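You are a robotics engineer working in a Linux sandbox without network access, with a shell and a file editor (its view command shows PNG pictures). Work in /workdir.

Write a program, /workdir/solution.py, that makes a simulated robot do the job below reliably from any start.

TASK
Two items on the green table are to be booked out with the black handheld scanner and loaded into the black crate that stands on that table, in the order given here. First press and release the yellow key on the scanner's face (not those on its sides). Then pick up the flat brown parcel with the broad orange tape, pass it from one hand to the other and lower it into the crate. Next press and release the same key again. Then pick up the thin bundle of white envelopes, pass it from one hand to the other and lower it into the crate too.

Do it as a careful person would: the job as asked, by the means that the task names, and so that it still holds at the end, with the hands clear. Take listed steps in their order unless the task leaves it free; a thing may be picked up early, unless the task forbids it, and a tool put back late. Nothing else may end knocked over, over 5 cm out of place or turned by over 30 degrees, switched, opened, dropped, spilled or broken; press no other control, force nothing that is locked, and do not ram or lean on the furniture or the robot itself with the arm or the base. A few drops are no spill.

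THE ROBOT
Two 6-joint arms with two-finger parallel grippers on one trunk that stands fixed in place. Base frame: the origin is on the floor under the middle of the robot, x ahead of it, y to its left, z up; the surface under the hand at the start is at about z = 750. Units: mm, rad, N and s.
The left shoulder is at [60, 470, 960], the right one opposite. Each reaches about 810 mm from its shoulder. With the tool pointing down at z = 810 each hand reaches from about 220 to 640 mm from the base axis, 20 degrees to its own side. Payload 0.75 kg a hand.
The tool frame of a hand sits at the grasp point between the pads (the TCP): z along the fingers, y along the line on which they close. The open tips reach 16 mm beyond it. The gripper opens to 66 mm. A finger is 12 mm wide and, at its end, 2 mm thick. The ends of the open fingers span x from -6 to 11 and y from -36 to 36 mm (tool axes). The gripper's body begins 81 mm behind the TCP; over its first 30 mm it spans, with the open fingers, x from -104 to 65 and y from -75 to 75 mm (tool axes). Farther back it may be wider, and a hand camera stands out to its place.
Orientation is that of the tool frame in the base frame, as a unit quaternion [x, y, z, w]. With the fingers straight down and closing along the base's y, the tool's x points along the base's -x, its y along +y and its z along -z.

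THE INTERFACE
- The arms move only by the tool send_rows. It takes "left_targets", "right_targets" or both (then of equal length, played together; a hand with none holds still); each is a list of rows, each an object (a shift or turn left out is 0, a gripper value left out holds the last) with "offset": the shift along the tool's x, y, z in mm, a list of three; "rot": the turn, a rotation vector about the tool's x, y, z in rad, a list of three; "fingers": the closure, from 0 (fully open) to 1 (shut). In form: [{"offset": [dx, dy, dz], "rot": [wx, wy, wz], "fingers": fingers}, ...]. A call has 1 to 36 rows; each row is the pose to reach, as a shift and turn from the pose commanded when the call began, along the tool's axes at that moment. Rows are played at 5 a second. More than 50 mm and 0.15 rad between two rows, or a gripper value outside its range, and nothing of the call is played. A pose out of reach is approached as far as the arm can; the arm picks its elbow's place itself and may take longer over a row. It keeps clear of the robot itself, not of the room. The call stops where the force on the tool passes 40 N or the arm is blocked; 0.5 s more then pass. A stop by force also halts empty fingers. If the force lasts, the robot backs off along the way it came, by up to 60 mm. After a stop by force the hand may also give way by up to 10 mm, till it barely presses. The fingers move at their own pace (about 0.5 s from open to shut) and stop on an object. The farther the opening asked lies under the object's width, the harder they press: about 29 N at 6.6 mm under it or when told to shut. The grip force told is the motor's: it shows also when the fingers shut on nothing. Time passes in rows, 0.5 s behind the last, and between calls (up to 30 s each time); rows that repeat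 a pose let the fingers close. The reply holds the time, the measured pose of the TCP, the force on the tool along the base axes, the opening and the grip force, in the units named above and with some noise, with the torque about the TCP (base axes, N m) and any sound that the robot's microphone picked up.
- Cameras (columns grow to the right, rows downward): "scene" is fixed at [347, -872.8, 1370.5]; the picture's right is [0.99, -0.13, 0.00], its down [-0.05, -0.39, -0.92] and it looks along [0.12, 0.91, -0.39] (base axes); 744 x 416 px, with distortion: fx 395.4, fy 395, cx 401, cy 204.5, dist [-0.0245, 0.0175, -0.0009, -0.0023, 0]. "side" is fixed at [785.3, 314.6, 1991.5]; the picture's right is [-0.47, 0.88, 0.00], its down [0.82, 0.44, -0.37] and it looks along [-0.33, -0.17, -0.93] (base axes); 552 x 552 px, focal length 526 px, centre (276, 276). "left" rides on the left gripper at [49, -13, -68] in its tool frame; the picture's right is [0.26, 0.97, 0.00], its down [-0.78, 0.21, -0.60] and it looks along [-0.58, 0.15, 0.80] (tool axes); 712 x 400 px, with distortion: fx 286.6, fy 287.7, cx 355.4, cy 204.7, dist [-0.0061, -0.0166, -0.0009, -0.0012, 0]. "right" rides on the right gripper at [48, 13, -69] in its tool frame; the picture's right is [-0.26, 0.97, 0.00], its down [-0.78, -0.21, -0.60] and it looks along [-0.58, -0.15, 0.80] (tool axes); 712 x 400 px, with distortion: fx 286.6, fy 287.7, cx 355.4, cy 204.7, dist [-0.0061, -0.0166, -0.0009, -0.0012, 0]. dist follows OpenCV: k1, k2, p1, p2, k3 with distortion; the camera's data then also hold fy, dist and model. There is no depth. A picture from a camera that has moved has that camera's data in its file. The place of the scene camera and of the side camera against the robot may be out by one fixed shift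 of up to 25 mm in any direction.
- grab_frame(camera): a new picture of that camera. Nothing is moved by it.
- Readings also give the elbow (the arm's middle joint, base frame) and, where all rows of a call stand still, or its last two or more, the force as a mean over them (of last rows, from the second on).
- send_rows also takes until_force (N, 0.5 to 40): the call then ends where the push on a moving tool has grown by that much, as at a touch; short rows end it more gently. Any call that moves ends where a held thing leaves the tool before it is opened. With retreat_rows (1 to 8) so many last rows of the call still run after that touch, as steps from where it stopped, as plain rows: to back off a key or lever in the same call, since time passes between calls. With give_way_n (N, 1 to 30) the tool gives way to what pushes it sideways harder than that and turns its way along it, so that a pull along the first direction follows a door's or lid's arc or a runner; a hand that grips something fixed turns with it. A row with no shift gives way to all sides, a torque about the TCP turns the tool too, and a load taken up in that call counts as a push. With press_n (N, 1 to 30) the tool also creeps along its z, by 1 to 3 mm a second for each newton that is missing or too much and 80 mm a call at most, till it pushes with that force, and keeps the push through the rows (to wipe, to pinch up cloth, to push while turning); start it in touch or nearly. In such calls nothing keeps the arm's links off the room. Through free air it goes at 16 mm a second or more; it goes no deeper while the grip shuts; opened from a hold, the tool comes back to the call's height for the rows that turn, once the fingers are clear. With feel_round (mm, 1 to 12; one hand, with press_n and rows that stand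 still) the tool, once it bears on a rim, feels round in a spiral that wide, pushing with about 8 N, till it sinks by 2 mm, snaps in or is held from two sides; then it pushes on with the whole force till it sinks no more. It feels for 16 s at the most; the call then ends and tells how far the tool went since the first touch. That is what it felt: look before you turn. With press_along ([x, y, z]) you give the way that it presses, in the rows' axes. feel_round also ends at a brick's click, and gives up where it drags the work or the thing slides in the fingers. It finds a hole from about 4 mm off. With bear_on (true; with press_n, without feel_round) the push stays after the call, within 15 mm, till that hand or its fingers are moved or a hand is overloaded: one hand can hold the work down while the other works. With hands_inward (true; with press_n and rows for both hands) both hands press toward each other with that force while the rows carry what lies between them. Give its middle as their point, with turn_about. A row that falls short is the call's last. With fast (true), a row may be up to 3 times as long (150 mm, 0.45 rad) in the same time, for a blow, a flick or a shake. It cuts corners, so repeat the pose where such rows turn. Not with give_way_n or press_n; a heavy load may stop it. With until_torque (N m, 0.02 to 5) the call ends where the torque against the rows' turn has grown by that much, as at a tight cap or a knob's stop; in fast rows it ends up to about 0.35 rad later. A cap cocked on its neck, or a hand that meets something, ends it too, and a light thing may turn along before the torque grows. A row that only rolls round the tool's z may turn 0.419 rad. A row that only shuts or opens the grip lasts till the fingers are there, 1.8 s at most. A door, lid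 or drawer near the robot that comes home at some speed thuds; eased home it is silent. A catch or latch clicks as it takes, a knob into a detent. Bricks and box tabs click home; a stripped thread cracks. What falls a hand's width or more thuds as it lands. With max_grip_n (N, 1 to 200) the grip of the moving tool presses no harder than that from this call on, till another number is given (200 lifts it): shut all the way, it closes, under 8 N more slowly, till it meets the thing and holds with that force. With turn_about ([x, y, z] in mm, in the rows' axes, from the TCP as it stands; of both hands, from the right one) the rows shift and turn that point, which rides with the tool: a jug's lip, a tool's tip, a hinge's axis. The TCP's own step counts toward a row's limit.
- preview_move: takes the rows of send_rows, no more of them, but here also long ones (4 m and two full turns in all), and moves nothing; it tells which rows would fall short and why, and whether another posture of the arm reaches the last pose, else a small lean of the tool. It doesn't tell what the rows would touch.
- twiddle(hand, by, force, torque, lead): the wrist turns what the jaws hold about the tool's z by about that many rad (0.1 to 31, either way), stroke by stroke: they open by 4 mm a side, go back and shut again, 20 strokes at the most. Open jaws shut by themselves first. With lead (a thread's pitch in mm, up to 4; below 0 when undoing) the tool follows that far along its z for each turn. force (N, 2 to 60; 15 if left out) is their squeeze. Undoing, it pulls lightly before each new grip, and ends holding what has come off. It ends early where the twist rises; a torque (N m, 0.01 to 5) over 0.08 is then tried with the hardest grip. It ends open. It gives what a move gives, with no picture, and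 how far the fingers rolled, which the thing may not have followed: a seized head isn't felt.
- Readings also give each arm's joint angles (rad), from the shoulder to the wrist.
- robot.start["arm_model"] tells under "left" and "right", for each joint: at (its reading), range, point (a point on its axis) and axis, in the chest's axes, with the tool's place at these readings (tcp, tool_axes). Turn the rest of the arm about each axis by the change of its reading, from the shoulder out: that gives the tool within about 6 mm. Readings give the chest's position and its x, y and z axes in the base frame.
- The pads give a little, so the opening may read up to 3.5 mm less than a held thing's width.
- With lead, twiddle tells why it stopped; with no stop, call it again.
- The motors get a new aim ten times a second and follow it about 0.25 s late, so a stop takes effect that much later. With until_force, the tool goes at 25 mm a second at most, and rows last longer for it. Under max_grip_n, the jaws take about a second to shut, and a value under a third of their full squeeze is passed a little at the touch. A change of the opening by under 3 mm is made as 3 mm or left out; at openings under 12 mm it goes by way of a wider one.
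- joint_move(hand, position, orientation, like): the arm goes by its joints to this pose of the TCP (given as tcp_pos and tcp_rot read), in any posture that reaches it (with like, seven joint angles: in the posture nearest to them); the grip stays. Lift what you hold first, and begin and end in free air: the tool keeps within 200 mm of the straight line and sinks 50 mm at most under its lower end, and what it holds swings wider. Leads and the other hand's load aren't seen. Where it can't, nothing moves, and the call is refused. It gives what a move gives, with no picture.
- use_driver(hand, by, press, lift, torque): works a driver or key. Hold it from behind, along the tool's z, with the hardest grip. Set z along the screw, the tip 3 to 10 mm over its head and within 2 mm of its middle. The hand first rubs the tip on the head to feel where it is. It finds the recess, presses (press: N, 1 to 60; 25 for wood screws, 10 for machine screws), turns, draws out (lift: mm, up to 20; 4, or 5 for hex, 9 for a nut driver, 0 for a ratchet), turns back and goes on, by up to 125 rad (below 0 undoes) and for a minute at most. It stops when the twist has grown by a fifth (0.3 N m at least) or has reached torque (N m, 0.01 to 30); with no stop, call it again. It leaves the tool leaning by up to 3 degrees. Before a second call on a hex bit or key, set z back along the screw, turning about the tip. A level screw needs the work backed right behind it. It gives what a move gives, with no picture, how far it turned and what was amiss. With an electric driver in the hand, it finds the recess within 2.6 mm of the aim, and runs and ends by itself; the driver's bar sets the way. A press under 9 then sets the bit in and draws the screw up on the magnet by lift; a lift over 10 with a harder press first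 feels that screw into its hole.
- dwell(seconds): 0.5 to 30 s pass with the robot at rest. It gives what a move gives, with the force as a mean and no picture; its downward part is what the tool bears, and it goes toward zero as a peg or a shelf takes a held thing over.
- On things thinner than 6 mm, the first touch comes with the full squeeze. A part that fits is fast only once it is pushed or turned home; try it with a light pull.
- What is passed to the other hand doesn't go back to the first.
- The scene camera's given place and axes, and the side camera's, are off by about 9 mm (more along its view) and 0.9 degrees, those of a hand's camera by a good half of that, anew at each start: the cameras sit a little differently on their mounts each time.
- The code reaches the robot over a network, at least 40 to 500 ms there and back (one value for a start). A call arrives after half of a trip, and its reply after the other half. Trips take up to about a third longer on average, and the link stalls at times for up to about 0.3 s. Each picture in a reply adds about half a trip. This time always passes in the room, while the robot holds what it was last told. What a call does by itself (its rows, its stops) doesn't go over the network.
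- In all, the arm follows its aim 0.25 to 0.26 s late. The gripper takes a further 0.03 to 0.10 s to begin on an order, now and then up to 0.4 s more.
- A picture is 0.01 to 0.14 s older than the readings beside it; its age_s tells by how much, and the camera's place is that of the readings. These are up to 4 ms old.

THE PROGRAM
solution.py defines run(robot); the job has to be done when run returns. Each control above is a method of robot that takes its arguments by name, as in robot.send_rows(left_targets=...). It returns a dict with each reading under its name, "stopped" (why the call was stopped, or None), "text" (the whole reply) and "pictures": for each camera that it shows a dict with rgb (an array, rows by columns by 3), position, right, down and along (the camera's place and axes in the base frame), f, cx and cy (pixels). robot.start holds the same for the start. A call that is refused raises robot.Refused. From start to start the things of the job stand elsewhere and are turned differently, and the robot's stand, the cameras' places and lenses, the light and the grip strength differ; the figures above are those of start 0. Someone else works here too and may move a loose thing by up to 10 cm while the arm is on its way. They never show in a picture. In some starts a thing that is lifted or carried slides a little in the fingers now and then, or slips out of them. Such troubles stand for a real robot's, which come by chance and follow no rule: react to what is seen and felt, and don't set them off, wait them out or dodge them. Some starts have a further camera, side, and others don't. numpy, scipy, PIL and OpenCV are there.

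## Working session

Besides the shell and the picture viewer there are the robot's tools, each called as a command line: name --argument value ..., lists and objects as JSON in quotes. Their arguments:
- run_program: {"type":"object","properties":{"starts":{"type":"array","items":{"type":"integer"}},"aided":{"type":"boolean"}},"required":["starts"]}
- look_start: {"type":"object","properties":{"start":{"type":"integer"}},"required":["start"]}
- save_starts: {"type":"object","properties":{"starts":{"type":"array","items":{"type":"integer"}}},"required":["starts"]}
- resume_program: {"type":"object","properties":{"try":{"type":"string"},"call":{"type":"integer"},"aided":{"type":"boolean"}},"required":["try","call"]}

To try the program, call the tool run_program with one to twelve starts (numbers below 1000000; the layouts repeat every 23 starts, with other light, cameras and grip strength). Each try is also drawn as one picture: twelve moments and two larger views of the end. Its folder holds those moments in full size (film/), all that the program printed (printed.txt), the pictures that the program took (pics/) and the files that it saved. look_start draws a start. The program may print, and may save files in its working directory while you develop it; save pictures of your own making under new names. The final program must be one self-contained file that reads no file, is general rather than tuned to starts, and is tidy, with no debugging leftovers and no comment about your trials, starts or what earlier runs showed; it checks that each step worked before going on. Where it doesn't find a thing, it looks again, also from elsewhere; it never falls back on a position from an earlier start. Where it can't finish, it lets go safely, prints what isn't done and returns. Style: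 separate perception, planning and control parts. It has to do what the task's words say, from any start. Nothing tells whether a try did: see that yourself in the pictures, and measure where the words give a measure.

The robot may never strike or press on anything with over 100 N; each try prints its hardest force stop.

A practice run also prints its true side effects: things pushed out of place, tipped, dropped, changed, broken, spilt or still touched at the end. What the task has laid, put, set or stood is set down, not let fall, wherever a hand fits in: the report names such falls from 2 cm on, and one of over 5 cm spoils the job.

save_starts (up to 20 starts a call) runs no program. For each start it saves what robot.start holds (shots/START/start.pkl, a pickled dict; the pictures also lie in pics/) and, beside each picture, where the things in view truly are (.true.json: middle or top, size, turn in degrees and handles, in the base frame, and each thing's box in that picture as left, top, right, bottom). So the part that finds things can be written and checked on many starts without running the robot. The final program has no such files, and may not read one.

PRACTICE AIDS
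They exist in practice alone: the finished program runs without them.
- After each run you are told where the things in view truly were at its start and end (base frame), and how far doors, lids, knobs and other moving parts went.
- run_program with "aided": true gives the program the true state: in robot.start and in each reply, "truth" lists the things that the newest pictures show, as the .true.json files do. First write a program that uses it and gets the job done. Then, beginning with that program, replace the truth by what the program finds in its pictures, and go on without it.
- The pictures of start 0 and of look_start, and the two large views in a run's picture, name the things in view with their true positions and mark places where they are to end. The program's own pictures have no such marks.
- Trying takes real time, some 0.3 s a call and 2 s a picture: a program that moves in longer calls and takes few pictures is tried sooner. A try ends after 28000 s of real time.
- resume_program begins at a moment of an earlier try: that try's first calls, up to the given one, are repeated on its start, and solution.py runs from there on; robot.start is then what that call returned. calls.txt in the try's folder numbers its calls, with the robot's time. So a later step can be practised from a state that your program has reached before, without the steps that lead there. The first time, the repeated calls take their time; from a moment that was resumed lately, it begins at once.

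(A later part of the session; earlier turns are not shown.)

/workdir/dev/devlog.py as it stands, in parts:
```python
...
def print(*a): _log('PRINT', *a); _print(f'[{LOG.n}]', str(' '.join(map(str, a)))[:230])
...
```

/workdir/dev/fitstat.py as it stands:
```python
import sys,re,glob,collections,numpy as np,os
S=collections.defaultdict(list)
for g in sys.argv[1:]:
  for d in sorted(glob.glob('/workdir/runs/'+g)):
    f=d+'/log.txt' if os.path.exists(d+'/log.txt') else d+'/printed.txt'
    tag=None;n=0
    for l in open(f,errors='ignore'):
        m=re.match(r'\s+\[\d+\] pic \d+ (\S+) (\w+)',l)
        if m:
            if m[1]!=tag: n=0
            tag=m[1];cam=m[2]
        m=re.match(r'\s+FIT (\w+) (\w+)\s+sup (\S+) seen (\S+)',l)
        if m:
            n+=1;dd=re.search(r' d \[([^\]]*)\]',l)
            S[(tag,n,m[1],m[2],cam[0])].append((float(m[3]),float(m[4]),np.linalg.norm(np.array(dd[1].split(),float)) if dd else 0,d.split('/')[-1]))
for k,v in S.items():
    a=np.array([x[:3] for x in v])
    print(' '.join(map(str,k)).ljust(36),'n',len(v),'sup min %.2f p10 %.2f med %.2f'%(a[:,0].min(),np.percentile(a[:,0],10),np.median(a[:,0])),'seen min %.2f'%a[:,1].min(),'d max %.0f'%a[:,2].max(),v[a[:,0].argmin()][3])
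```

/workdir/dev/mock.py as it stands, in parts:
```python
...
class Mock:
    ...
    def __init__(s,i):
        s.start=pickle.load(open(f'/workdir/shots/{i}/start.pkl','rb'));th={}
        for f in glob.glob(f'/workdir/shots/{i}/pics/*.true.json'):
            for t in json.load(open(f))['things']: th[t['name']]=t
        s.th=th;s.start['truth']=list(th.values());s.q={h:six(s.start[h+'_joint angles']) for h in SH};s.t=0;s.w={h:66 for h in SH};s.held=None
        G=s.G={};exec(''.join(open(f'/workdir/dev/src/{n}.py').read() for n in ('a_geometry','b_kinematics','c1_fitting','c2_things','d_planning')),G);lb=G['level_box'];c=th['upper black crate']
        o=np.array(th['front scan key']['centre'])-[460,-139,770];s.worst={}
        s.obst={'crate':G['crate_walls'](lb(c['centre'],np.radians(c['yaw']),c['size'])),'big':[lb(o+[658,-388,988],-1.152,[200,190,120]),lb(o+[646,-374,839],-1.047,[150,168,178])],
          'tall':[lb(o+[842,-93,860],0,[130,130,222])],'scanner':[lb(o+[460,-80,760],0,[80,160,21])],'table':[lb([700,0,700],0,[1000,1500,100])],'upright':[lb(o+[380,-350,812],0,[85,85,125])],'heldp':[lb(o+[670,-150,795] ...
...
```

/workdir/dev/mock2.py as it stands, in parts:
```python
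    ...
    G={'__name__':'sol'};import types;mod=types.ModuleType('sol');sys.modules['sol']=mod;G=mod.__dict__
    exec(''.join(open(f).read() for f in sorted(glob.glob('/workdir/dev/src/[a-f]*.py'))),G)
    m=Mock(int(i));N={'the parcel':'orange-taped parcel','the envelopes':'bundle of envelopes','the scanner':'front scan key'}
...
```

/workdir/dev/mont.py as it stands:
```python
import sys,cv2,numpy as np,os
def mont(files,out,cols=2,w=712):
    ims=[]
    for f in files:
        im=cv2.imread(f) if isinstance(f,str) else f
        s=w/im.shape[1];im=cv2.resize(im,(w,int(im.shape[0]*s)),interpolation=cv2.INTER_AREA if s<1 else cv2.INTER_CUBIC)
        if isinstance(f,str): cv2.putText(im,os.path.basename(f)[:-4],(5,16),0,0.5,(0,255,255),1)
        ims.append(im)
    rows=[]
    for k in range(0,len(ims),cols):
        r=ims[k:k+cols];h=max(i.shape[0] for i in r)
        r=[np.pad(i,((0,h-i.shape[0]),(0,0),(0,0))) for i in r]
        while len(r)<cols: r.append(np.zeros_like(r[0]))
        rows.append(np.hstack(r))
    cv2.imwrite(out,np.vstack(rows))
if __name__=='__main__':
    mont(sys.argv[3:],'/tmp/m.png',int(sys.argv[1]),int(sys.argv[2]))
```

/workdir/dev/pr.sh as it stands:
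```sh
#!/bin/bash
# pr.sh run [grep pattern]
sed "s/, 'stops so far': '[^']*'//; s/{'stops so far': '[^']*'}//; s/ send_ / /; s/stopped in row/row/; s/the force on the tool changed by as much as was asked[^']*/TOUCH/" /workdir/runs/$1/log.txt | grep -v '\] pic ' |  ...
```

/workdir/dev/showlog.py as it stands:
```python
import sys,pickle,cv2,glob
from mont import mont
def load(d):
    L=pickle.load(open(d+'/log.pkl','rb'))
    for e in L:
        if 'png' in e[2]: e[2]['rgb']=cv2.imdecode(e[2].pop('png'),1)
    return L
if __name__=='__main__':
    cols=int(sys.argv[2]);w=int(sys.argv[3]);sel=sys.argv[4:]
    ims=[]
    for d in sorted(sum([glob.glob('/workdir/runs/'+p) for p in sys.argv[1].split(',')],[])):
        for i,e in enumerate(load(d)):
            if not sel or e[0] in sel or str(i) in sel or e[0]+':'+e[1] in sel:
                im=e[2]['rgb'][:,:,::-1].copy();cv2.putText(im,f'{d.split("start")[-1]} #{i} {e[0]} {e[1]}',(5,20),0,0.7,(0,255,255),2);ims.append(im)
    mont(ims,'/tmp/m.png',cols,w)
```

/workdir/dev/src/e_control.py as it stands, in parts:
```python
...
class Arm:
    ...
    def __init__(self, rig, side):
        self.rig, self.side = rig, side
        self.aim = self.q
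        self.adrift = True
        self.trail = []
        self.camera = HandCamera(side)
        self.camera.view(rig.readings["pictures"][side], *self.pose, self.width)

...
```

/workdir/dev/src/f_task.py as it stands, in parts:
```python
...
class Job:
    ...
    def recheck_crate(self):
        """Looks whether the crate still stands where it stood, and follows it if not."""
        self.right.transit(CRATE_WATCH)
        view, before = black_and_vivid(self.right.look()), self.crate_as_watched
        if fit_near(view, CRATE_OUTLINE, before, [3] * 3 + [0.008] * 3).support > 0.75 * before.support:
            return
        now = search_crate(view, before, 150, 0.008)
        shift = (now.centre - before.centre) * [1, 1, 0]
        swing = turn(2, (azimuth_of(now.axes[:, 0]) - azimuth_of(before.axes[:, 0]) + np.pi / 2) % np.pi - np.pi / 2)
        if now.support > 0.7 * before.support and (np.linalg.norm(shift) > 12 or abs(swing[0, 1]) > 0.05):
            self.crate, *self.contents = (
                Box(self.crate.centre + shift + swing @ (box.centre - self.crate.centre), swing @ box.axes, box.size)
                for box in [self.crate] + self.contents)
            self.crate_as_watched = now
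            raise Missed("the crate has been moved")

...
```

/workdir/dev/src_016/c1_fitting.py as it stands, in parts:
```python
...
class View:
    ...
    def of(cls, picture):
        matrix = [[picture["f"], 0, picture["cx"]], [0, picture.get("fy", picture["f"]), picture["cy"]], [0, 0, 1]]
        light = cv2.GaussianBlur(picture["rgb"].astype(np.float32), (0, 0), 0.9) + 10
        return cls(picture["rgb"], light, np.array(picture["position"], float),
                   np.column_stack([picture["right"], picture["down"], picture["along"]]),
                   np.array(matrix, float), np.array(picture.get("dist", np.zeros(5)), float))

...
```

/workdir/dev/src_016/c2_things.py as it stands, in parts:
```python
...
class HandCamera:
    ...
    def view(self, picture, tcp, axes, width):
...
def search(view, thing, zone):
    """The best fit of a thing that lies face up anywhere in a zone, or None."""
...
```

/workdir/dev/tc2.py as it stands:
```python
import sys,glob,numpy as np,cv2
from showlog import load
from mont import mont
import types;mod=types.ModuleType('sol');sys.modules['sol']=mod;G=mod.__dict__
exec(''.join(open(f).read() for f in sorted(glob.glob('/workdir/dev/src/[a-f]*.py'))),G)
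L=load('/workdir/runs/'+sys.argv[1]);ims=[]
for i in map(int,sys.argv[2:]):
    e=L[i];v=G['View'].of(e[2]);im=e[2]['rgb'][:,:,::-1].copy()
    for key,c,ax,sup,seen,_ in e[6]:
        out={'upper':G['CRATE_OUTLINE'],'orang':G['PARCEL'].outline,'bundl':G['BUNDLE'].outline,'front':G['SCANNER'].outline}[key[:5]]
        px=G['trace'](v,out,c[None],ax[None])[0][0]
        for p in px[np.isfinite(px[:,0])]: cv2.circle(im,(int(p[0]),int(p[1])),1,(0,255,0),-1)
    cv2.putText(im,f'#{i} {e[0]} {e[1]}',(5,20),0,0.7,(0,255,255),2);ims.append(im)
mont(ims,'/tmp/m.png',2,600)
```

run_program --starts '[10,11,12,13]' --aided true

```text
start 10: the program ran to its end; ended at 238 s after 130 calls; force stops 0; side effects: none; picture: runs/024_start10/film.png
truly, at the start (base frame, mm): front scan key middle [460.0, -189.0, 770.0], slid to -0.0 (shut 0.0, open 1.0); orange-taped parcel middle [380.0, -400.0, 890.0], turned -90.0 degrees; upper black crate middle [589.0, 272.0, 901.0], turned 171.0 degrees; bundle of envelopes middle [666.0, -170.0, 848.0], turned 0.0 degrees; small upright parcel middle [380.0, -400.0, 812.0], turned -90.0 degrees; big parcel middle [658.0, -438.0, 988.0], turned -66.0 degrees
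truly, at the end (base frame, mm): front scan key middle [460.0, -189.0, 770.0], slid to -0.0 (shut 0.0, open 1.0); orange-taped parcel middle [612.0, 243.0, 772.0], turned -23.0 degrees; upper black crate middle [589.0, 272.0, 901.0], turned 171.0 degrees; bundle of envelopes middle [674.0, 208.0, 794.0], turned 157.0 degrees; big parcel middle [658.0, -438.0, 988.0], turned -66.0 degrees
truly, parts that move: front scan key slides from 0 (shut) to 1 (open) mm: -0 at the start, -0 to 1.2 on the way, -0 at the end; left scan key slides from 0 (shut) to 1 (open) mm: -0 at the start, -0 to -0 on the way, -0 at the end; right scan key slides from 0 (shut) to 1 (open) mm: -0 at the start, -0 to -0 on the way, -0 at the end; scanner power key slides from 0 (shut) to 1 (open) mm: -0 at the start, -0 to -0 on the way, -0 at the end

start 11: the program ran to its end; ended at 245 s after 127 calls; force stops 0; side effects: none; picture: runs/024_start11/film.png
truly, at the start (base frame, mm): front scan key middle [460.0, -189.0, 770.0], slid to -0.0 (shut 0.0, open 1.0); orange-taped parcel middle [380.0, -400.0, 890.0], turned -90.0 degrees; upper black crate middle [655.0, 256.0, 901.0], turned -28.0 degrees; bundle of envelopes middle [666.0, -170.0, 848.0], turned 0.0 degrees; small upright parcel middle [380.0, -400.0, 812.0], turned -90.0 degrees; big parcel middle [658.0, -438.0, 988.0], turned -66.0 degrees
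truly, at the end (base frame, mm): front scan key middle [460.0, -189.0, 770.0], slid to -0.0 (shut 0.0, open 1.0); orange-taped parcel middle [651.0, 244.0, 772.0], turned -14.0 degrees; upper black crate middle [655.0, 256.0, 901.0], turned -28.0 degrees; bundle of envelopes middle [714.0, 219.0, 794.0], turned 166.0 degrees; big parcel middle [658.0, -438.0, 988.0], turned -66.0 degrees
truly, parts that move: front scan key slides from 0 (shut) to 1 (open) mm: -0 at the start, -0 to 1.2 on the way, -0 at the end; left scan key slides from 0 (shut) to 1 (open) mm: -0 at the start, -0 to -0 on the way, -0 at the end; right scan key slides from 0 (shut) to 1 (open) mm: -0 at the start, -0 to -0 on the way, -0 at the end; scanner power key slides from 0 (shut) to 1 (open) mm: -0 at the start, -0 to -0 on the way, -0 at the end

start 12: the program ran to its end; ended at 249 s after 128 calls; force stops 0; side effects: none; picture: runs/024_start12/film.png
truly, at the start (base frame, mm): front scan key middle [410.0, -189.0, 770.0], slid to -0.0 (shut 0.0, open 1.0); orange-taped parcel middle [330.0, -400.0, 890.0], turned -90.0 degrees; upper black crate middle [525.0, 228.0, 901.0], turned -162.0 degrees; bundle of envelopes middle [616.0, -170.0, 848.0], turned 0.0 degrees; big parcel middle [608.0, -438.0, 988.0], turned -66.0 degrees; small upright parcel middle [330.0, -400.0, 812.0], turned -90.0 degrees; square parcel middle [596.0, -424.0, 839.0], turned -60.0 degrees
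truly, at the end (base frame, mm): front scan key middle [410.0, -189.0, 770.0], slid to -0.0 (shut 0.0, open 1.0); orange-taped parcel middle [577.0, 229.0, 772.0], turned 26.0 degrees; upper black crate middle [525.0, 228.0, 901.0], turned -162.0 degrees; bundle of envelopes middle [632.0, 257.0, 794.0], turned -156.0 degrees; big parcel middle [608.0, -438.0, 988.0], turned -66.0 degrees
truly, parts that move: front scan key slides from 0 (shut) to 1 (open) mm: -0 at the start, -0 to 1.2 on the way, -0 at the end; left scan key slides from 0 (shut) to 1 (open) mm: -0 at the start, -0 to -0 on the way, -0 at the end; right scan key slides from 0 (shut) to 1 (open) mm: -0 at the start, -0 to -0 on the way, -0 at the end; scanner power key slides from 0 (shut) to 1 (open) mm: -0 at the start, -0 to -0 on the way, -0 at the end

start 13: the program ran to its end; ended at 256 s after 129 calls; force stops 0; side effects: none; picture: runs/024_start13/film.png
truly, at the start (base frame, mm): front scan key middle [460.0, -139.0, 770.0], slid to -0.0 (shut 0.0, open 1.0); orange-taped parcel middle [380.0, -350.0, 890.0], turned -90.0 degrees; upper black crate middle [677.0, 257.0, 901.0], turned -168.0 degrees; bundle of envelopes middle [666.0, -120.0, 848.0], turned 0.0 degrees; small upright parcel middle [380.0, -350.0, 812.0], turned -90.0 degrees; big parcel middle [658.0, -388.0, 988.0], turned -66.0 degrees
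truly, at the end (base frame, mm): front scan key middle [460.0, -139.0, 770.0], slid to -0.0 (shut 0.0, open 1.0); orange-taped parcel middle [658.0, 254.0, 772.0], turned -8.0 degrees; upper black crate middle [677.0, 258.0, 901.0], turned -168.0 degrees; bundle of envelopes middle [726.0, 272.0, 794.0], turned -179.0 degrees; big parcel middle [658.0, -388.0, 988.0], turned -66.0 degrees
truly, parts that move: front scan key slides from 0 (shut) to 1 (open) mm: -0 at the start, -0 to 1.2 on the way, -0 at the end; left scan key slides from 0 (shut) to 1 (open) mm: -0 at the start, -0 to -0 on the way, -0 at the end; right scan key slides from 0 (shut) to 1 (open) mm: -0 at the start, -0 to -0 on the way, -0 at the end
```

```bash
cd /workdir/dev; cat > audit.py <<'E'
import sys,re,glob,pickle,numpy as np
from scipy.spatial.transform import Rotation as Rot
np.set_printoptions(precision=0,suppress=True)
for d in sorted(sum([glob.glob('/workdir/runs/'+g) for g in sys.argv[1:]],[]),key=lambda s:(s.split('/')[-1][:3],int(s.split('start')[-1]))):
    T=open(d+'/log.txt').read().splitlines()
    out=[d.split('/')[-1]]
    out.append('clk '+','.join(str(l.count('click')) for l in T if 'click' in l and l.startswith('[')))
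    out+= ['crate'+re.sub(r'\s+',' ',l.split('err')[1]) for l in T if 'CRATE' in l and 'err' in l][:1]
    out+= [l.split()[0]+l.split()[2]+':'+re.search(r"'heard': '([^']*)",l)[1] for l in T if "'heard'" in l and 'click' not in l]
    out+= [l.split()[0]+l.split()[2]+':STOP '+l.split("'stopped'")[1][22:70] for l in T if "'stopped'" in l and 'as much as was asked' not in l]
    out.append('touch%d'%sum('as much as was asked' in l for l in T))
    L=pickle.load(open(d+'/log.pkl','rb'))
    first={}
    for e in L:
        for n,t in e[5].items(): first.setdefault(n,t)
    far={}
    for e in L:
        for n,t in e[5].items():
            if n[:4] not in('oran','bund') and 'key' not in n: far[n]=max(far.get(n,0),np.linalg.norm(np.subtract(t['centre'],first[n]['centre'])))
    out+=[f'{n.split()[0]}+{v:.0f}' for n,v in far.items() if v>2.5]
    for name,th in (('orange-taped parcel',31),('bundle of envelopes',14)):
        for h in ('right','left'):
            P=[]
            for e in L:
                r=e[3];t=[t for t in e[4] or [] if t['name']==name]
                if t and -5<r[h+'_width']-th<5 and (h=='left' or r['left_width']>60):
                    P.append((np.array(t[0]['centre'])-r[h+'_tcp_pos'])@Rot.from_quat(r[h+'_tcp_rot']).as_matrix())
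            if P: out.append(f"{name[0]}{h[0]} "+'>'.join(','.join(f'{x:.0f}' for x in p) for p in (P[0],P[-1])))
    print(' | '.join(out))
E
python audit.py '024_*'; python fitstat.py '024_*' | cut -c1-120
```

```text
024_start10 | clk 1,1 | crate [ 0.5 -6.4] 1.7 | touch1 | or 1,-3,73>-2,2,72 | ol 11,9,79>3,4,77 | br -7,5,85>-7,1,91 | bl 8,7,69>-1,2,67
024_start11 | clk 1,1 | crate [ 8.4 13.9] 2.0 | touch1 | held+6 | or 4,1,74>4,-4,76 | ol -5,-15,63>-4,0,71 | br 2,4,76>-1,-5,80 | bl -1,-14,67>0,-4,74
024_start12 | clk 1,1 | crate [ 10.6 -10. ] -1.8 | touch1 | or 10,-8,80>4,-12,82 | ol 9,9,69>4,-5,64 | br 17,10,76>8,-11,90 | bl 9,8,65>3,-6,60
024_start13 | clk 1,1 | crate [-4.2 20.3] 2.2 | touch1 | or 16,-11,80>10,-13,79 | ol -8,-9,64>3,-5,67 | br 20,8,81>7,-10,94 | bl -9,-12,85>1,-8,88
find_crate 1 search_crate upper l    n 4 sup min 0.79 p10 0.81 med 0.84 seen min 0.77 d max 0 024_start11
find_crate 2 search_crate upper r    n 4 sup min 0.68 p10 0.68 med 0.73 seen min 0.75 d max 0 024_start10
find.s 1 search front r              n 8 sup min 0.99 p10 0.99 med 1.00 seen min 0.85 d max 0 024_start11
press_key 1 fit_near front r         n 8 sup min 1.00 p10 1.00 med 1.00 seen min 0.99 d max 17 024_start10
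press_key 2 fit_near front r         n 8 sup min 0.89 p10 0.90 med 0.97 seen min 0.54 d max 5 024_start11
press_key 3 fit_near front r         n 8 sup min 0.83 p10 0.86 med 0.96 seen min 0.37 d max 2 024_start11
find.p 1 search orange r             n 4 sup min 0.81 p10 0.81 med 0.84 seen min 0.69 d max 0 024_start10
find.p 2 search orange r             n 1 sup min 0.76 p10 0.76 med 0.76 seen min 0.91 d max 0 024_start10
pick_up.p 1 fit_near orange r        n 4 sup min 0.68 p10 0.69 med 0.72 seen min 0.91 d max 38 024_start13
close_on.p 1 fit_near orange r       n 4 sup min 0.69 p10 0.70 med 0.73 seen min 0.81 d max 9 024_start13
hand_over.p 1 fit_near orange l      n 4 sup min 0.74 p10 0.74 med 0.78 seen min 0.89 d max 37 024_start10
hand_over.p 2 fit_near orange l      n 4 sup min 0.70 p10 0.70 med 0.72 seen min 0.77 d max 14 024_start10
close_on.p 1 fit_near orange l       n 4 sup min 0.43 p10 0.50 med 0.68 seen min 0.79 d max 7 024_start10
recheck_crate.p 1 fit_near upper r   n 4 sup min 0.67 p10 0.67 med 0.71 seen min 0.75 d max 3 024_start10
seen_in_crate.p 1 search orange l    n 4 sup min 0.88 p10 0.88 med 0.89 seen min 0.99 d max 0 024_start10
find.e 1 search bundle r             n 4 sup min 0.86 p10 0.87 med 0.88 seen min 0.97 d max 0 024_start10
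pick_up.e 1 fit_near bundle r        n 4 sup min 0.86 p10 0.87 med 0.93 seen min 0.88 d max 34 024_start10
close_on.e 1 fit_near bundle r       n 4 sup min 0.78 p10 0.78 med 0.79 seen min 0.58 d max 9 024_start10
hand_over.e 1 fit_near bundle l      n 4 sup min 0.61 p10 0.62 med 0.65 seen min 0.85 d max 38 024_start11
hand_over.e 2 fit_near bundle l      n 4 sup min 0.58 p10 0.60 med 0.64 seen min 0.72 d max 12 024_start10
close_on.e 1 fit_near bundle l       n 4 sup min 0.34 p10 0.38 med 0.52 seen min 0.63 d max 9 024_start10
recheck_crate.e 1 fit_near upper r   n 4 sup min 0.70 p10 0.71 med 0.74 seen min 0.76 d max 3 024_start12
seen_in_crate.e 1 search bundle l    n 4 sup min 0.98 p10 0.99 med 1.00 seen min 0.98 d max 0 024_start11
```

run_program --starts '[14,15,16,17,18,19,20,21,22,6]' --aided true

```text
start 14: the program ran to its end; ended at 267 s after 130 calls; force stops 0; side effects: none; picture: runs/025_start14/film.png
truly, at the start (base frame, mm): front scan key middle [460.0, -139.0, 770.0], slid to -0.0 (shut 0.0, open 1.0); orange-taped parcel middle [380.0, -350.0, 890.0], turned -90.0 degrees; upper black crate middle [489.0, 225.0, 901.0], turned 176.0 degrees; bundle of envelopes middle [666.0, -120.0, 848.0], turned 0.0 degrees; small upright parcel middle [380.0, -350.0, 812.0], turned -90.0 degrees; big parcel middle [658.0, -388.0, 988.0], turned -66.0 degrees
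truly, at the end (base frame, mm): front scan key middle [460.0, -139.0, 770.0], slid to -0.0 (shut 0.0, open 1.0); orange-taped parcel middle [535.0, 233.0, 772.0], turned 20.0 degrees; upper black crate middle [489.0, 225.0, 901.0], turned 176.0 degrees; bundle of envelopes middle [594.0, 254.0, 794.0], turned -160.0 degrees; big parcel middle [658.0, -388.0, 988.0], turned -66.0 degrees
truly, parts that move: front scan key slides from 0 (shut) to 1 (open) mm: -0 at the start, -0 to 1.2 on the way, -0 at the end; left scan key slides from 0 (shut) to 1 (open) mm: -0 at the start, -0 to -0 on the way, -0 at the end; right scan key slides from 0 (shut) to 1 (open) mm: -0 at the start, -0 to -0 on the way, -0 at the end

start 15: the program ran to its end; ended at 198 s after 105 calls; force stops 0; side effects: none; picture: runs/025_start15/film.png
truly, at the start (base frame, mm): front scan key middle [410.0, -89.0, 770.0], slid to -0.0 (shut 0.0, open 1.0); orange-taped parcel middle [330.0, -300.0, 890.0], turned -90.0 degrees; upper black crate middle [601.0, 360.0, 901.0], turned 158.0 degrees; bundle of envelopes middle [616.0, -70.0, 848.0], turned 0.0 degrees; big parcel middle [608.0, -338.0, 988.0], turned -66.0 degrees; small upright parcel middle [330.0, -300.0, 812.0], turned -90.0 degrees
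truly, at the end (base frame, mm): front scan key middle [410.0, -89.0, 770.0], slid to -0.0 (shut 0.0, open 1.0); orange-taped parcel middle [640.0, 305.0, 772.0], turned -13.0 degrees; upper black crate middle [601.0, 360.0, 901.0], turned 158.0 degrees; bundle of envelopes middle [616.0, -70.0, 848.0], turned 0.0 degrees; small upright parcel middle [330.0, -300.0, 812.0], turned -90.0 degrees; big parcel middle [608.0, -338.0, 988.0], turned -66.0 degrees; left scan key middle [373.0, -18.0, 760.0], slid to -0.0 (shut 0.0, open 1.0); handheld scanner middle [410.0, -30.0, 760.0], turned 0.0 degrees
truly, parts that move: front scan key slides from 0 (shut) to 1 (open) mm: -0 at the start, -0 to 1.2 on the way, -0 at the end; left scan key slides from 0 (shut) to 1 (open) mm: -0 at the start, -0 to -0 on the way, -0 at the end
[74] Trying again, as the right camera does not show the scanner where expected.
[83] Trying again, as the right camera does not show the scanner where expected.
[92] Trying again, as the right camera does not show the scanner where expected.
[105] Not done: the right camera does not show the scanner where expected

start 16: the program ran to its end; ended at 277 s after 156 calls; force stops 0; side effects: none; picture: runs/025_start16/film.png
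truly, at the start (base frame, mm): front scan key middle [460.0, -139.0, 770.0], slid to -0.0 (shut 0.0, open 1.0); orange-taped parcel middle [380.0, -350.0, 890.0], turned -90.0 degrees; upper black crate middle [635.0, 310.0, 901.0], turned 107.0 degrees; bundle of envelopes middle [666.0, -120.0, 848.0], turned 0.0 degrees; small upright parcel middle [380.0, -350.0, 812.0], turned -90.0 degrees; big parcel middle [658.0, -388.0, 988.0], turned -66.0 degrees
truly, at the end (base frame, mm): front scan key middle [460.0, -139.0, 770.0], slid to -0.0 (shut 0.0, open 1.0); orange-taped parcel middle [588.0, 324.0, 772.0], turned -76.0 degrees; upper black crate middle [635.0, 310.0, 901.0], turned 107.0 degrees; bundle of envelopes middle [607.0, 264.0, 794.0], turned 105.0 degrees; big parcel middle [658.0, -388.0, 988.0], turned -66.0 degrees
truly, parts that move: front scan key slides from 0 (shut) to 1 (open) mm: -0 at the start, -0 to 1.2 on the way, -0 at the end; left scan key slides from 0 (shut) to 1 (open) mm: -0 at the start, -0 to -0 on the way, -0 at the end; right scan key slides from 0 (shut) to 1 (open) mm: -0 at the start, -0 to -0 on the way, -0 at the end
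[16] Trying again, as the right camera does not show the scanner where expected.
[25] Trying again, as the right camera does not show the scanner where expected.
[92] Trying again, as the right camera does not show the scanner where expected.

start 17: the program ran to its end; ended at 272 s after 129 calls; force stops 0; side effects: none; picture: runs/025_start17/film.png
truly, at the start (base frame, mm): front scan key middle [460.0, -189.0, 770.0], slid to -0.0 (shut 0.0, open 1.0); orange-taped parcel middle [380.0, -400.0, 890.0], turned -90.0 degrees; upper black crate middle [521.0, 275.0, 901.0], turned -178.0 degrees; bundle of envelopes middle [666.0, -170.0, 848.0], turned 0.0 degrees; small upright parcel middle [380.0, -400.0, 812.0], turned -90.0 degrees; big parcel middle [658.0, -438.0, 988.0], turned -66.0 degrees
truly, at the end (base frame, mm): front scan key middle [460.0, -189.0, 770.0], slid to -0.0 (shut 0.0, open 1.0); orange-taped parcel middle [593.0, 260.0, 772.0], turned 30.0 degrees; upper black crate middle [521.0, 275.0, 901.0], turned -177.0 degrees; bundle of envelopes middle [614.0, 201.0, 793.0], turned 171.0 degrees; big parcel middle [658.0, -438.0, 988.0], turned -66.0 degrees
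truly, parts that move: front scan key slides from 0 (shut) to 1 (open) mm: -0 at the start, -0 to 1.2 on the way, -0 at the end; left scan key slides from 0 (shut) to 1 (open) mm: -0 at the start, -0 to -0 on the way, -0 at the end; right scan key slides from 0 (shut) to 1 (open) mm: -0 at the start, -0 to -0 on the way, -0 at the end; scanner power key slides from 0 (shut) to 1 (open) mm: -0 at the start, -0 to -0 on the way, -0 at the end

start 18: the program ran to its end; ended at 277 s after 128 calls; force stops 0; side effects: none; picture: runs/025_start18/film.png
truly, at the start (base frame, mm): front scan key middle [460.0, -139.0, 770.0], slid to -0.0 (shut 0.0, open 1.0); orange-taped parcel middle [380.0, -350.0, 890.0], turned -90.0 degrees; upper black crate middle [552.0, 323.0, 901.0], turned -103.0 degrees; bundle of envelopes middle [666.0, -120.0, 848.0], turned 0.0 degrees; small upright parcel middle [380.0, -350.0, 812.0], turned -90.0 degrees; big parcel middle [658.0, -388.0, 988.0], turned -66.0 degrees
truly, at the end (base frame, mm): front scan key middle [460.0, -139.0, 770.0], slid to -0.0 (shut 0.0, open 1.0); orange-taped parcel middle [514.0, 339.0, 772.0], turned -101.0 degrees; upper black crate middle [552.0, 323.0, 901.0], turned -103.0 degrees; bundle of envelopes middle [539.0, 265.0, 794.0], turned 82.0 degrees; big parcel middle [658.0, -388.0, 988.0], turned -66.0 degrees
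truly, parts that move: front scan key slides from 0 (shut) to 1 (open) mm: -0 at the start, -0 to 1.2 on the way, -0 at the end; left scan key slides from 0 (shut) to 1 (open) mm: -0 at the start, -0 to -0 on the way, -0 at the end; right scan key slides from 0 (shut) to 1 (open) mm: -0 at the start, -0 to -0 on the way, -0 at the end; scanner power key slides from 0 (shut) to 1 (open) mm: -0 at the start, -0 to -0 on the way, -0 at the end

start 19: the program ran to its end; ended at 241 s after 130 calls; force stops 0; side effects: none; picture: runs/025_start19/film.png
truly, at the start (base frame, mm): front scan key middle [460.0, -189.0, 770.0], slid to -0.0 (shut 0.0, open 1.0); orange-taped parcel middle [380.0, -400.0, 890.0], turned -90.0 degrees; upper black crate middle [608.0, 316.0, 901.0], turned -169.0 degrees; bundle of envelopes middle [666.0, -170.0, 848.0], turned 0.0 degrees; small upright parcel middle [380.0, -400.0, 812.0], turned -90.0 degrees; big parcel middle [658.0, -438.0, 988.0], turned -66.0 degrees
truly, at the end (base frame, mm): front scan key middle [460.0, -189.0, 770.0], slid to -0.0 (shut 0.0, open 1.0); orange-taped parcel middle [642.0, 336.0, 772.0], turned 26.0 degrees; upper black crate middle [608.0, 316.0, 901.0], turned -169.0 degrees; bundle of envelopes middle [702.0, 355.0, 794.0], turned -154.0 degrees; big parcel middle [658.0, -438.0, 988.0], turned -66.0 degrees
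truly, parts that move: front scan key slides from 0 (shut) to 1 (open) mm: -0 at the start, -0 to 1.2 on the way, -0 at the end; left scan key slides from 0 (shut) to 1 (open) mm: -0 at the start, -0 to -0 on the way, -0 at the end; right scan key slides from 0 (shut) to 1 (open) mm: -0 at the start, -0 to -0 on the way, -0 at the end

start 20: the program ran to its end; ended at 277 s after 133 calls; force stops 0; side effects: none; picture: runs/025_start20/film.png
truly, at the start (base frame, mm): front scan key middle [460.0, -189.0, 770.0], slid to -0.0 (shut 0.0, open 1.0); orange-taped parcel middle [380.0, -400.0, 890.0], turned -90.0 degrees; upper black crate middle [500.0, 176.0, 901.0], turned -3.0 degrees; bundle of envelopes middle [666.0, -170.0, 848.0], turned 0.0 degrees; small upright parcel middle [380.0, -400.0, 812.0], turned -90.0 degrees; big parcel middle [658.0, -438.0, 988.0], turned -66.0 degrees
truly, at the end (base frame, mm): front scan key middle [460.0, -189.0, 770.0], slid to -0.0 (shut 0.0, open 1.0); orange-taped parcel middle [556.0, 182.0, 772.0], turned 0.0 degrees; upper black crate middle [500.0, 176.0, 901.0], turned -3.0 degrees; bundle of envelopes middle [615.0, 154.0, 794.0], turned 177.0 degrees; big parcel middle [658.0, -438.0, 988.0], turned -66.0 degrees
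truly, parts that move: front scan key slides from 0 (shut) to 1 (open) mm: -0 at the start, -0 to 1.2 on the way, -0 at the end; left scan key slides from 0 (shut) to 1 (open) mm: -0 at the start, -0 to -0 on the way, -0 at the end; right scan key slides from 0 (shut) to 1 (open) mm: -0 at the start, -0 to -0 on the way, -0 at the end; scanner power key slides from 0 (shut) to 1 (open) mm: -0 at the start, -0 to -0 on the way, -0 at the end

start 21: the program ran to its end; ended at 241 s after 126 calls; force stops 0; side effects: none; picture: runs/025_start21/film.png
truly, at the start (base frame, mm): front scan key middle [460.0, -139.0, 770.0], slid to -0.0 (shut 0.0, open 1.0); orange-taped parcel middle [380.0, -350.0, 890.0], turned -90.0 degrees; upper black crate middle [606.0, 356.0, 901.0], turned 173.0 degrees; bundle of envelopes middle [666.0, -120.0, 848.0], turned 0.0 degrees; small upright parcel middle [380.0, -350.0, 812.0], turned -90.0 degrees; big parcel middle [658.0, -388.0, 988.0], turned -66.0 degrees
truly, at the end (base frame, mm): front scan key middle [460.0, -139.0, 770.0], slid to -0.0 (shut 0.0, open 1.0); orange-taped parcel middle [639.0, 330.0, 772.0], turned 11.0 degrees; upper black crate middle [606.0, 356.0, 901.0], turned 173.0 degrees; bundle of envelopes middle [718.0, 337.0, 794.0], turned 175.0 degrees; big parcel middle [658.0, -388.0, 988.0], turned -66.0 degrees
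truly, parts that move: front scan key slides from 0 (shut) to 1 (open) mm: -0 at the start, -0 to 0.9 on the way, -0 at the end; left scan key slides from 0 (shut) to 1 (open) mm: -0 at the start, -0 to -0 on the way, -0 at the end; right scan key slides from 0 (shut) to 1 (open) mm: -0 at the start, -0 to -0 on the way, -0 at the end

start 22: the program ran to its end; ended at 252 s after 128 calls; force stops 0; side effects: none; picture: runs/025_start22/film.png
truly, at the start (base frame, mm): front scan key middle [460.0, -139.0, 770.0], slid to -0.0 (shut 0.0, open 1.0); orange-taped parcel middle [380.0, -350.0, 890.0], turned -90.0 degrees; upper black crate middle [622.0, 318.0, 901.0], turned 111.0 degrees; bundle of envelopes middle [666.0, -120.0, 848.0], turned 0.0 degrees; small upright parcel middle [380.0, -350.0, 812.0], turned -90.0 degrees; big parcel middle [658.0, -388.0, 988.0], turned -66.0 degrees
truly, at the end (base frame, mm): front scan key middle [460.0, -139.0, 770.0], slid to -0.0 (shut 0.0, open 1.0); orange-taped parcel middle [601.0, 301.0, 772.0], turned -78.0 degrees; upper black crate middle [622.0, 318.0, 901.0], turned 111.0 degrees; bundle of envelopes middle [620.0, 246.0, 794.0], turned 103.0 degrees; big parcel middle [658.0, -388.0, 988.0], turned -66.0 degrees
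truly, parts that move: front scan key slides from 0 (shut) to 1 (open) mm: -0 at the start, -0 to 1 on the way, -0 at the end; left scan key slides from 0 (shut) to 1 (open) mm: -0 at the start, -0 to -0 on the way, -0 at the end; right scan key slides from 0 (shut) to 1 (open) mm: -0 at the start, -0 to -0 on the way, -0 at the end; scanner power key slides from 0 (shut) to 1 (open) mm: -0 at the start, -0 to -0 on the way, -0 at the end

start 6: the program ran to its end; ended at 108 s after 47 calls; force stops 0; side effects: none; picture: runs/025_start6/film.png
truly, at the start (base frame, mm): front scan key middle [460.0, -139.0, 770.0], slid to -0.0 (shut 0.0, open 1.0); orange-taped parcel middle [380.0, -350.0, 890.0], turned -90.0 degrees; upper black crate middle [489.0, 271.0, 901.0], turned 13.0 degrees; bundle of envelopes middle [666.0, -120.0, 848.0], turned 0.0 degrees; small upright parcel middle [380.0, -350.0, 812.0], turned -90.0 degrees; big parcel middle [658.0, -388.0, 988.0], turned -66.0 degrees
truly, at the end (base frame, mm): front scan key middle [460.0, -139.0, 770.0], slid to -0.0 (shut 0.0, open 1.0); orange-taped parcel middle [380.0, -350.0, 890.0], turned -90.0 degrees; upper black crate middle [489.0, 271.0, 901.0], turned 13.0 degrees; bundle of envelopes middle [666.0, -120.0, 848.0], turned 0.0 degrees; small upright parcel middle [380.0, -350.0, 812.0], turned -90.0 degrees; left scan key middle [423.0, -68.0, 760.0], slid to -0.0 (shut 0.0, open 1.0); handheld scanner middle [460.0, -80.0, 760.0], turned 0.0 degrees
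truly, parts that move: front scan key slides from 0 (shut) to 1 (open) mm: -0 at the start, -0 to -0 on the way, -0 at the end; left scan key slides from 0 (shut) to 1 (open) mm: -0 at the start, -0 to -0 on the way, -0 at the end
[16] Trying again, as the right camera does not show the scanner where expected.
[25] Trying again, as the right camera does not show the scanner where expected.
[34] Trying again, as the right camera does not show the scanner where expected.
[47] Not done: the right camera does not show the scanner where expected
```

```bash
cd /workdir/dev; python audit.py '025_*' | cut -c5-; ./pr.sh 025_start6 'FIT.*front' 140 | head -4; ./pr.sh 025_start15 'FIT.*front' 140 | sed -n '4,8p';  grep "pic .* press_key" ../runs/025_start6/log.txt | head -3; python tc2.py 025_start6 7 8 9 13
```

```text
start6 | clk  | crate [10.7 19.3] 4.5 | touch0
start14 | clk 1,1 | crate [14.1 13. ] 2.0 | touch2 | held+13 | tall+4 | grey+4 | or -16,19,63>-9,19,62 | ol 2,-17,57>-2,2,71 | br -25,-10,80>-12,17,59 | bl 6,-15,55>5,2,69
start15 | clk 1 | crate [ 3.1 -16.7] 0.2 | touch1 | or 6,3,74>5,-3,74 | ol 9,13,81>6,-0,77
start16 | clk 1,1 | crate [ 12.7 -23.2] -2.6 | touch2 | or 27,-16,85>16,-25,85 | ol 21,12,62>14,3,59 | br 42,13,73>18,-21,96 | bl 9,10,56>2,2,53
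start17 | clk 1,1 | crate [ 13.4 -13.1] -0.7 | touch2 | held+15 | grey+5 | or -13,12,67>-9,14,65 | ol 5,1,61>7,-0,55 | br -26,-7,76>-14,13,60 | bl 2,0,72>5,-3,67
start18 | clk 1,1 | crate [10.5 2. ] -0.9 | touch1 | or 12,-8,77>7,-8,78 | ol 4,-6,60>6,-2,61 | br 10,11,79>3,-9,91 | bl 4,-4,60>5,-2,61
start19 | clk 1,1 | crate [ 4.9 10.1] 2.1 | touch2 | or 15,-10,79>10,-14,80 | ol -6,-13,64>-4,2,75 | br 20,8,78>6,-12,93 | bl -3,-13,68>-2,-3,79
start20 | clk 1,1 | crate [18.7 4.5] 0.8 | touch1 | held+7 | or -18,19,67>-13,17,67 | ol -0,-10,54>-5,2,63 | br -21,-8,87>-4,13,69 | bl 1,-10,62>-2,-0,69
start21 | clk 1,1 | crate [ 4.1 -8.5] -1.6 | touch1 | or 7,1,76>5,-6,78 | ol 8,4,73>3,-2,69 | br 12,2,84>4,-8,89 | bl 6,2,74>3,-5,76
start22 | clk 1,1 | crate [0.8 2.8] 2.3 | touch2 | held+9 | grey+3 | or -5,0,69>-4,8,68 | ol 4,-4,66>5,-3,68 | br -16,1,73>-11,8,69 | bl 2,-5,86>3,-10,86
      FIT search front  sup 0.99 seen 0.82 [ 456.5 -152.2  779. ] yaw 93 up [0.5 0.2] err [ -3.5 -13.2   9. ]
      FIT fit_near front  sup 1.00 seen 0.99 [ 461.8 -148.1  771.4] yaw 92 up [0.1 1.6] d [ 5.3  4.2 -7.6] err [ 1.8 -9.1  1.4]
      FIT fit_near front  sup 0.98 seen 0.54 [ 461.6 -145.3  771.1] yaw 92 up [-0.1  1.6] d [-0.2  2.7 -0.3] err [ 1.6 -6.3  1.1]
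      FIT fit_near front  sup 1.00 seen 0.34 [ 461.5 -144.3  770.7] yaw 92 up [-0.1  1.6] d [-0.1  1.  -0.3] err [ 1.5 -5.3  0.7]
      FIT fit_near front  sup 1.00 seen 0.36 [408.3 -87.6 771.1] yaw 90 up [0.2 0. ] d [ 0.1 -0.8 -0.7] err [-1.7  1.4  1.1]
      FIT search front  sup 1.00 seen 0.96 [401.9 -81.6 782.2] yaw 90 up [ 0.3 -0.1] err [-8.1  7.4 12.2]
      FIT fit_near front  sup 1.00 seen 0.99 [408.6 -86.4 773.3] yaw 90 up [ 0.2 -0.1] d [ 6.7 -4.9 -8.8] err [-1.4  2.6  3.3]
      FIT fit_near front  sup 1.00 seen 0.52 [409.4 -87.3 771. ] yaw 90 up [0.1 0. ] d [ 0.7 -0.9 -2.3] err [-0.6  1.7  1. ]
      FIT fit_near front  sup 0.99 seen 0.27 [409.9 -87.9 770.7] yaw 89 up [0.1 0. ] d [ 0.5 -0.6 -0.3] err [-0.1  1.1  0.7]
  [11] pic 7 press_key right
  [13] pic 8 press_key right
  [15] pic 9 press_key right
```

View /tmp/m.png

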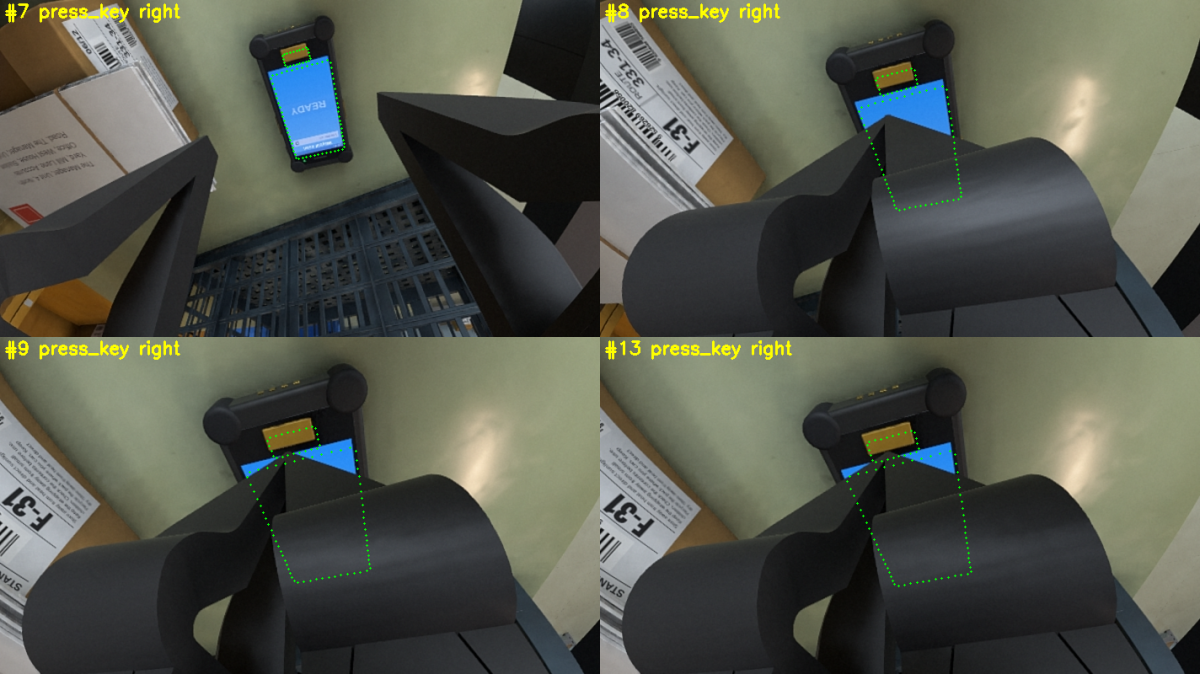

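```bash
cd /workdir/dev; ./pr.sh 025_start17 . 150 | awk '/FIT search bundle/ && !d {d=NR} {a[NR]=$0} END{for(i=d;i<=d+19;i++)print a[i]}'; grep -E "pic .* (close_on|pick_up).e right" ../runs/025_start17/log.txt
```

```text
      FIT search bundle sup 0.92 seen 0.99 [ 671.1 -172.7  871. ] yaw 0 up [-1.1 -0. ] err [ 5.1 -2.7 23. ]
      PLAN pick dip 9.740282517223996 [  9.4   0.9  14.6  21.6 -10.2  -3.5]
[86] 185.2 pick_up.e r p=[365.0, 26.7, 1318.5] F=[12.9, 12.0, 3.5] w=65.8 
[87] 186.9 pick_up.e joint r p=[456.8, -42.3, 1295.6] F=[11.4, 14.0, 1.5] w=65.8 
[88] 189.6 pick_up.e r p=[466.1, -154.8, 1161.1] F=[10.5, 13.3, 3.2] w=65.8 
[89] 192.0 pick_up.e r p=[501.3, -157.4, 976.8] F=[1.3, 1.9, 4.7] w=65.8 
      FIT fit_near bundle sup 0.93 seen 0.78 [ 671.5 -154.6  858. ] yaw 2 up [-1.7  1.6] d [  0.4  18.1 -13. ] err [ 5.5 15.4 10. ]
[91] 195.1 close_on.e r p=[519.1, -161.6, 864.0] F=[-7.5, -6.8, 7.4] w=65.8 
      FIT fit_near bundle sup 0.89 seen 0.56 [ 680.3 -145.3  856.3] yaw 2 up [-1.2  1. ] d [ 8.8  9.3 -1.7] err [14.3 24.7  8.3]
[93] 198.2 close_on.e r p=[589.6, -144.9, 852.8] F=[-13.8, -9.4, 7.9] w=65.8 
      moved held parcel [670.0, -200.0, 795.0] -> [678.0, -197.0, 795.0] -92.0 0 [750.0, 841.0]
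[94] 199.8 close_on.e r p=[592.0, -144.5, 855.3] F=[-6.1, -1.5, 6.1] w=16.4 
      moved bundle of en [666.0, -168.0, 848.0] -> [668.0, -167.0, 849.0] 0.0 1 [840.0, 858.0]
      moved held parcel [678.0, -197.0, 795.0] -> [684.0, -196.0, 796.0] -93.0 1 [750.0, 843.0]
      moved grey parcel [815.0, -366.0, 859.0] -> [817.0, -368.0, 859.0] -61.0 0 [810.0, 908.0]
[95] 201.6 pick_up.e r p=[589.6, -140.6, 900.0] F=[11.0, 9.8, -10.0] w=13.3 
      moved bundle of en [668.0, -167.0, 849.0] -> [667.0, -164.0, 894.0] 0.0 0 [887.0, 902.0]
[97] 204.9 pick_up.e r p=[474.3, -128.5, 1171.6] F=[2.0, 0.5, -8.8] w=13.3 
      moved bundle of en [667.0, -164.0, 894.0] -> [551.0, -143.0, 1163.0] 1.0 0 [1155.0, 1171.0]
[98] 207.4 hand_over.e r p=[478.1, -87.5, 1151.2] F=[10.0, 14.1, -0.4] w=13.3 
  [90] pic 28 pick_up.e right
  [92] pic 29 close_on.e right
  [96] pic 30 pick_up.e right
```

```bash
cd /workdir/dev; cat > tc2.py <<'E'
"""tc2.py RUN:idx ...  -> /tmp/m.png with fits drawn through the calibrated camera"""
import sys,glob,numpy as np,cv2
from showlog import load
from mont import mont
import types;mod=types.ModuleType('sol');sys.modules['sol']=mod;G=mod.__dict__
exec(''.join(open(f).read() for f in sorted(glob.glob('/workdir/dev/src/[a-f]*.py'))),G)
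def views(run,upto=999):
    L=load('/workdir/runs/'+run);cams={s:G['HandCamera'](s) for s in('left','right')};out=[]
    for e in L[:upto+1]:
        s=e[1]
        if s in cams:
            q=np.delete(e[3][s+'_joint angles'],2);out.append((e,cams[s].view(e[2],*G['forward'](s,q),e[3][s+'_width'])))
        else: out.append((e,G['View'].of(e[2])))
    return out
OUT={'upper':G['CRATE_OUTLINE'],'orang':G['PARCEL'].outline,'bundl':G['BUNDLE'].outline,'front':G['SCANNER'].outline}
def draw(im,v,out,c,ax,col=(0,255,0)):
    px=G['trace'](v,out,c[None],ax[None])[0][0]
    for p in px[np.isfinite(px[:,0])]: cv2.circle(im,(int(p[0]),int(p[1])),1,col,-1)
if __name__=='__main__':
    ims=[]
    for a in sys.argv[1:]:
        run,idx=a.split(':');V=views(run)
        for i,(e,v) in enumerate(V):
            if str(i) in idx.split(',') or e[0]+'/'+e[1][0] in idx.split(','):
                im=e[2]['rgb'][:,:,::-1].copy()
                for key,c,ax,sup,seen,_ in e[6]: draw(im,v,OUT[key[:5]],c,ax)
                cv2.putText(im,f'{run[9:]} #{i} {e[0]} {e[1]}',(5,20),0,0.7,(0,255,255),2);ims.append(im)
    mont(ims,'/tmp/m.png',2,640)
E
python tc2.py 025_start17:28,29,30 025_start18:close_on.e/r,pick_up.e/r
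```

```text
(no output)
```

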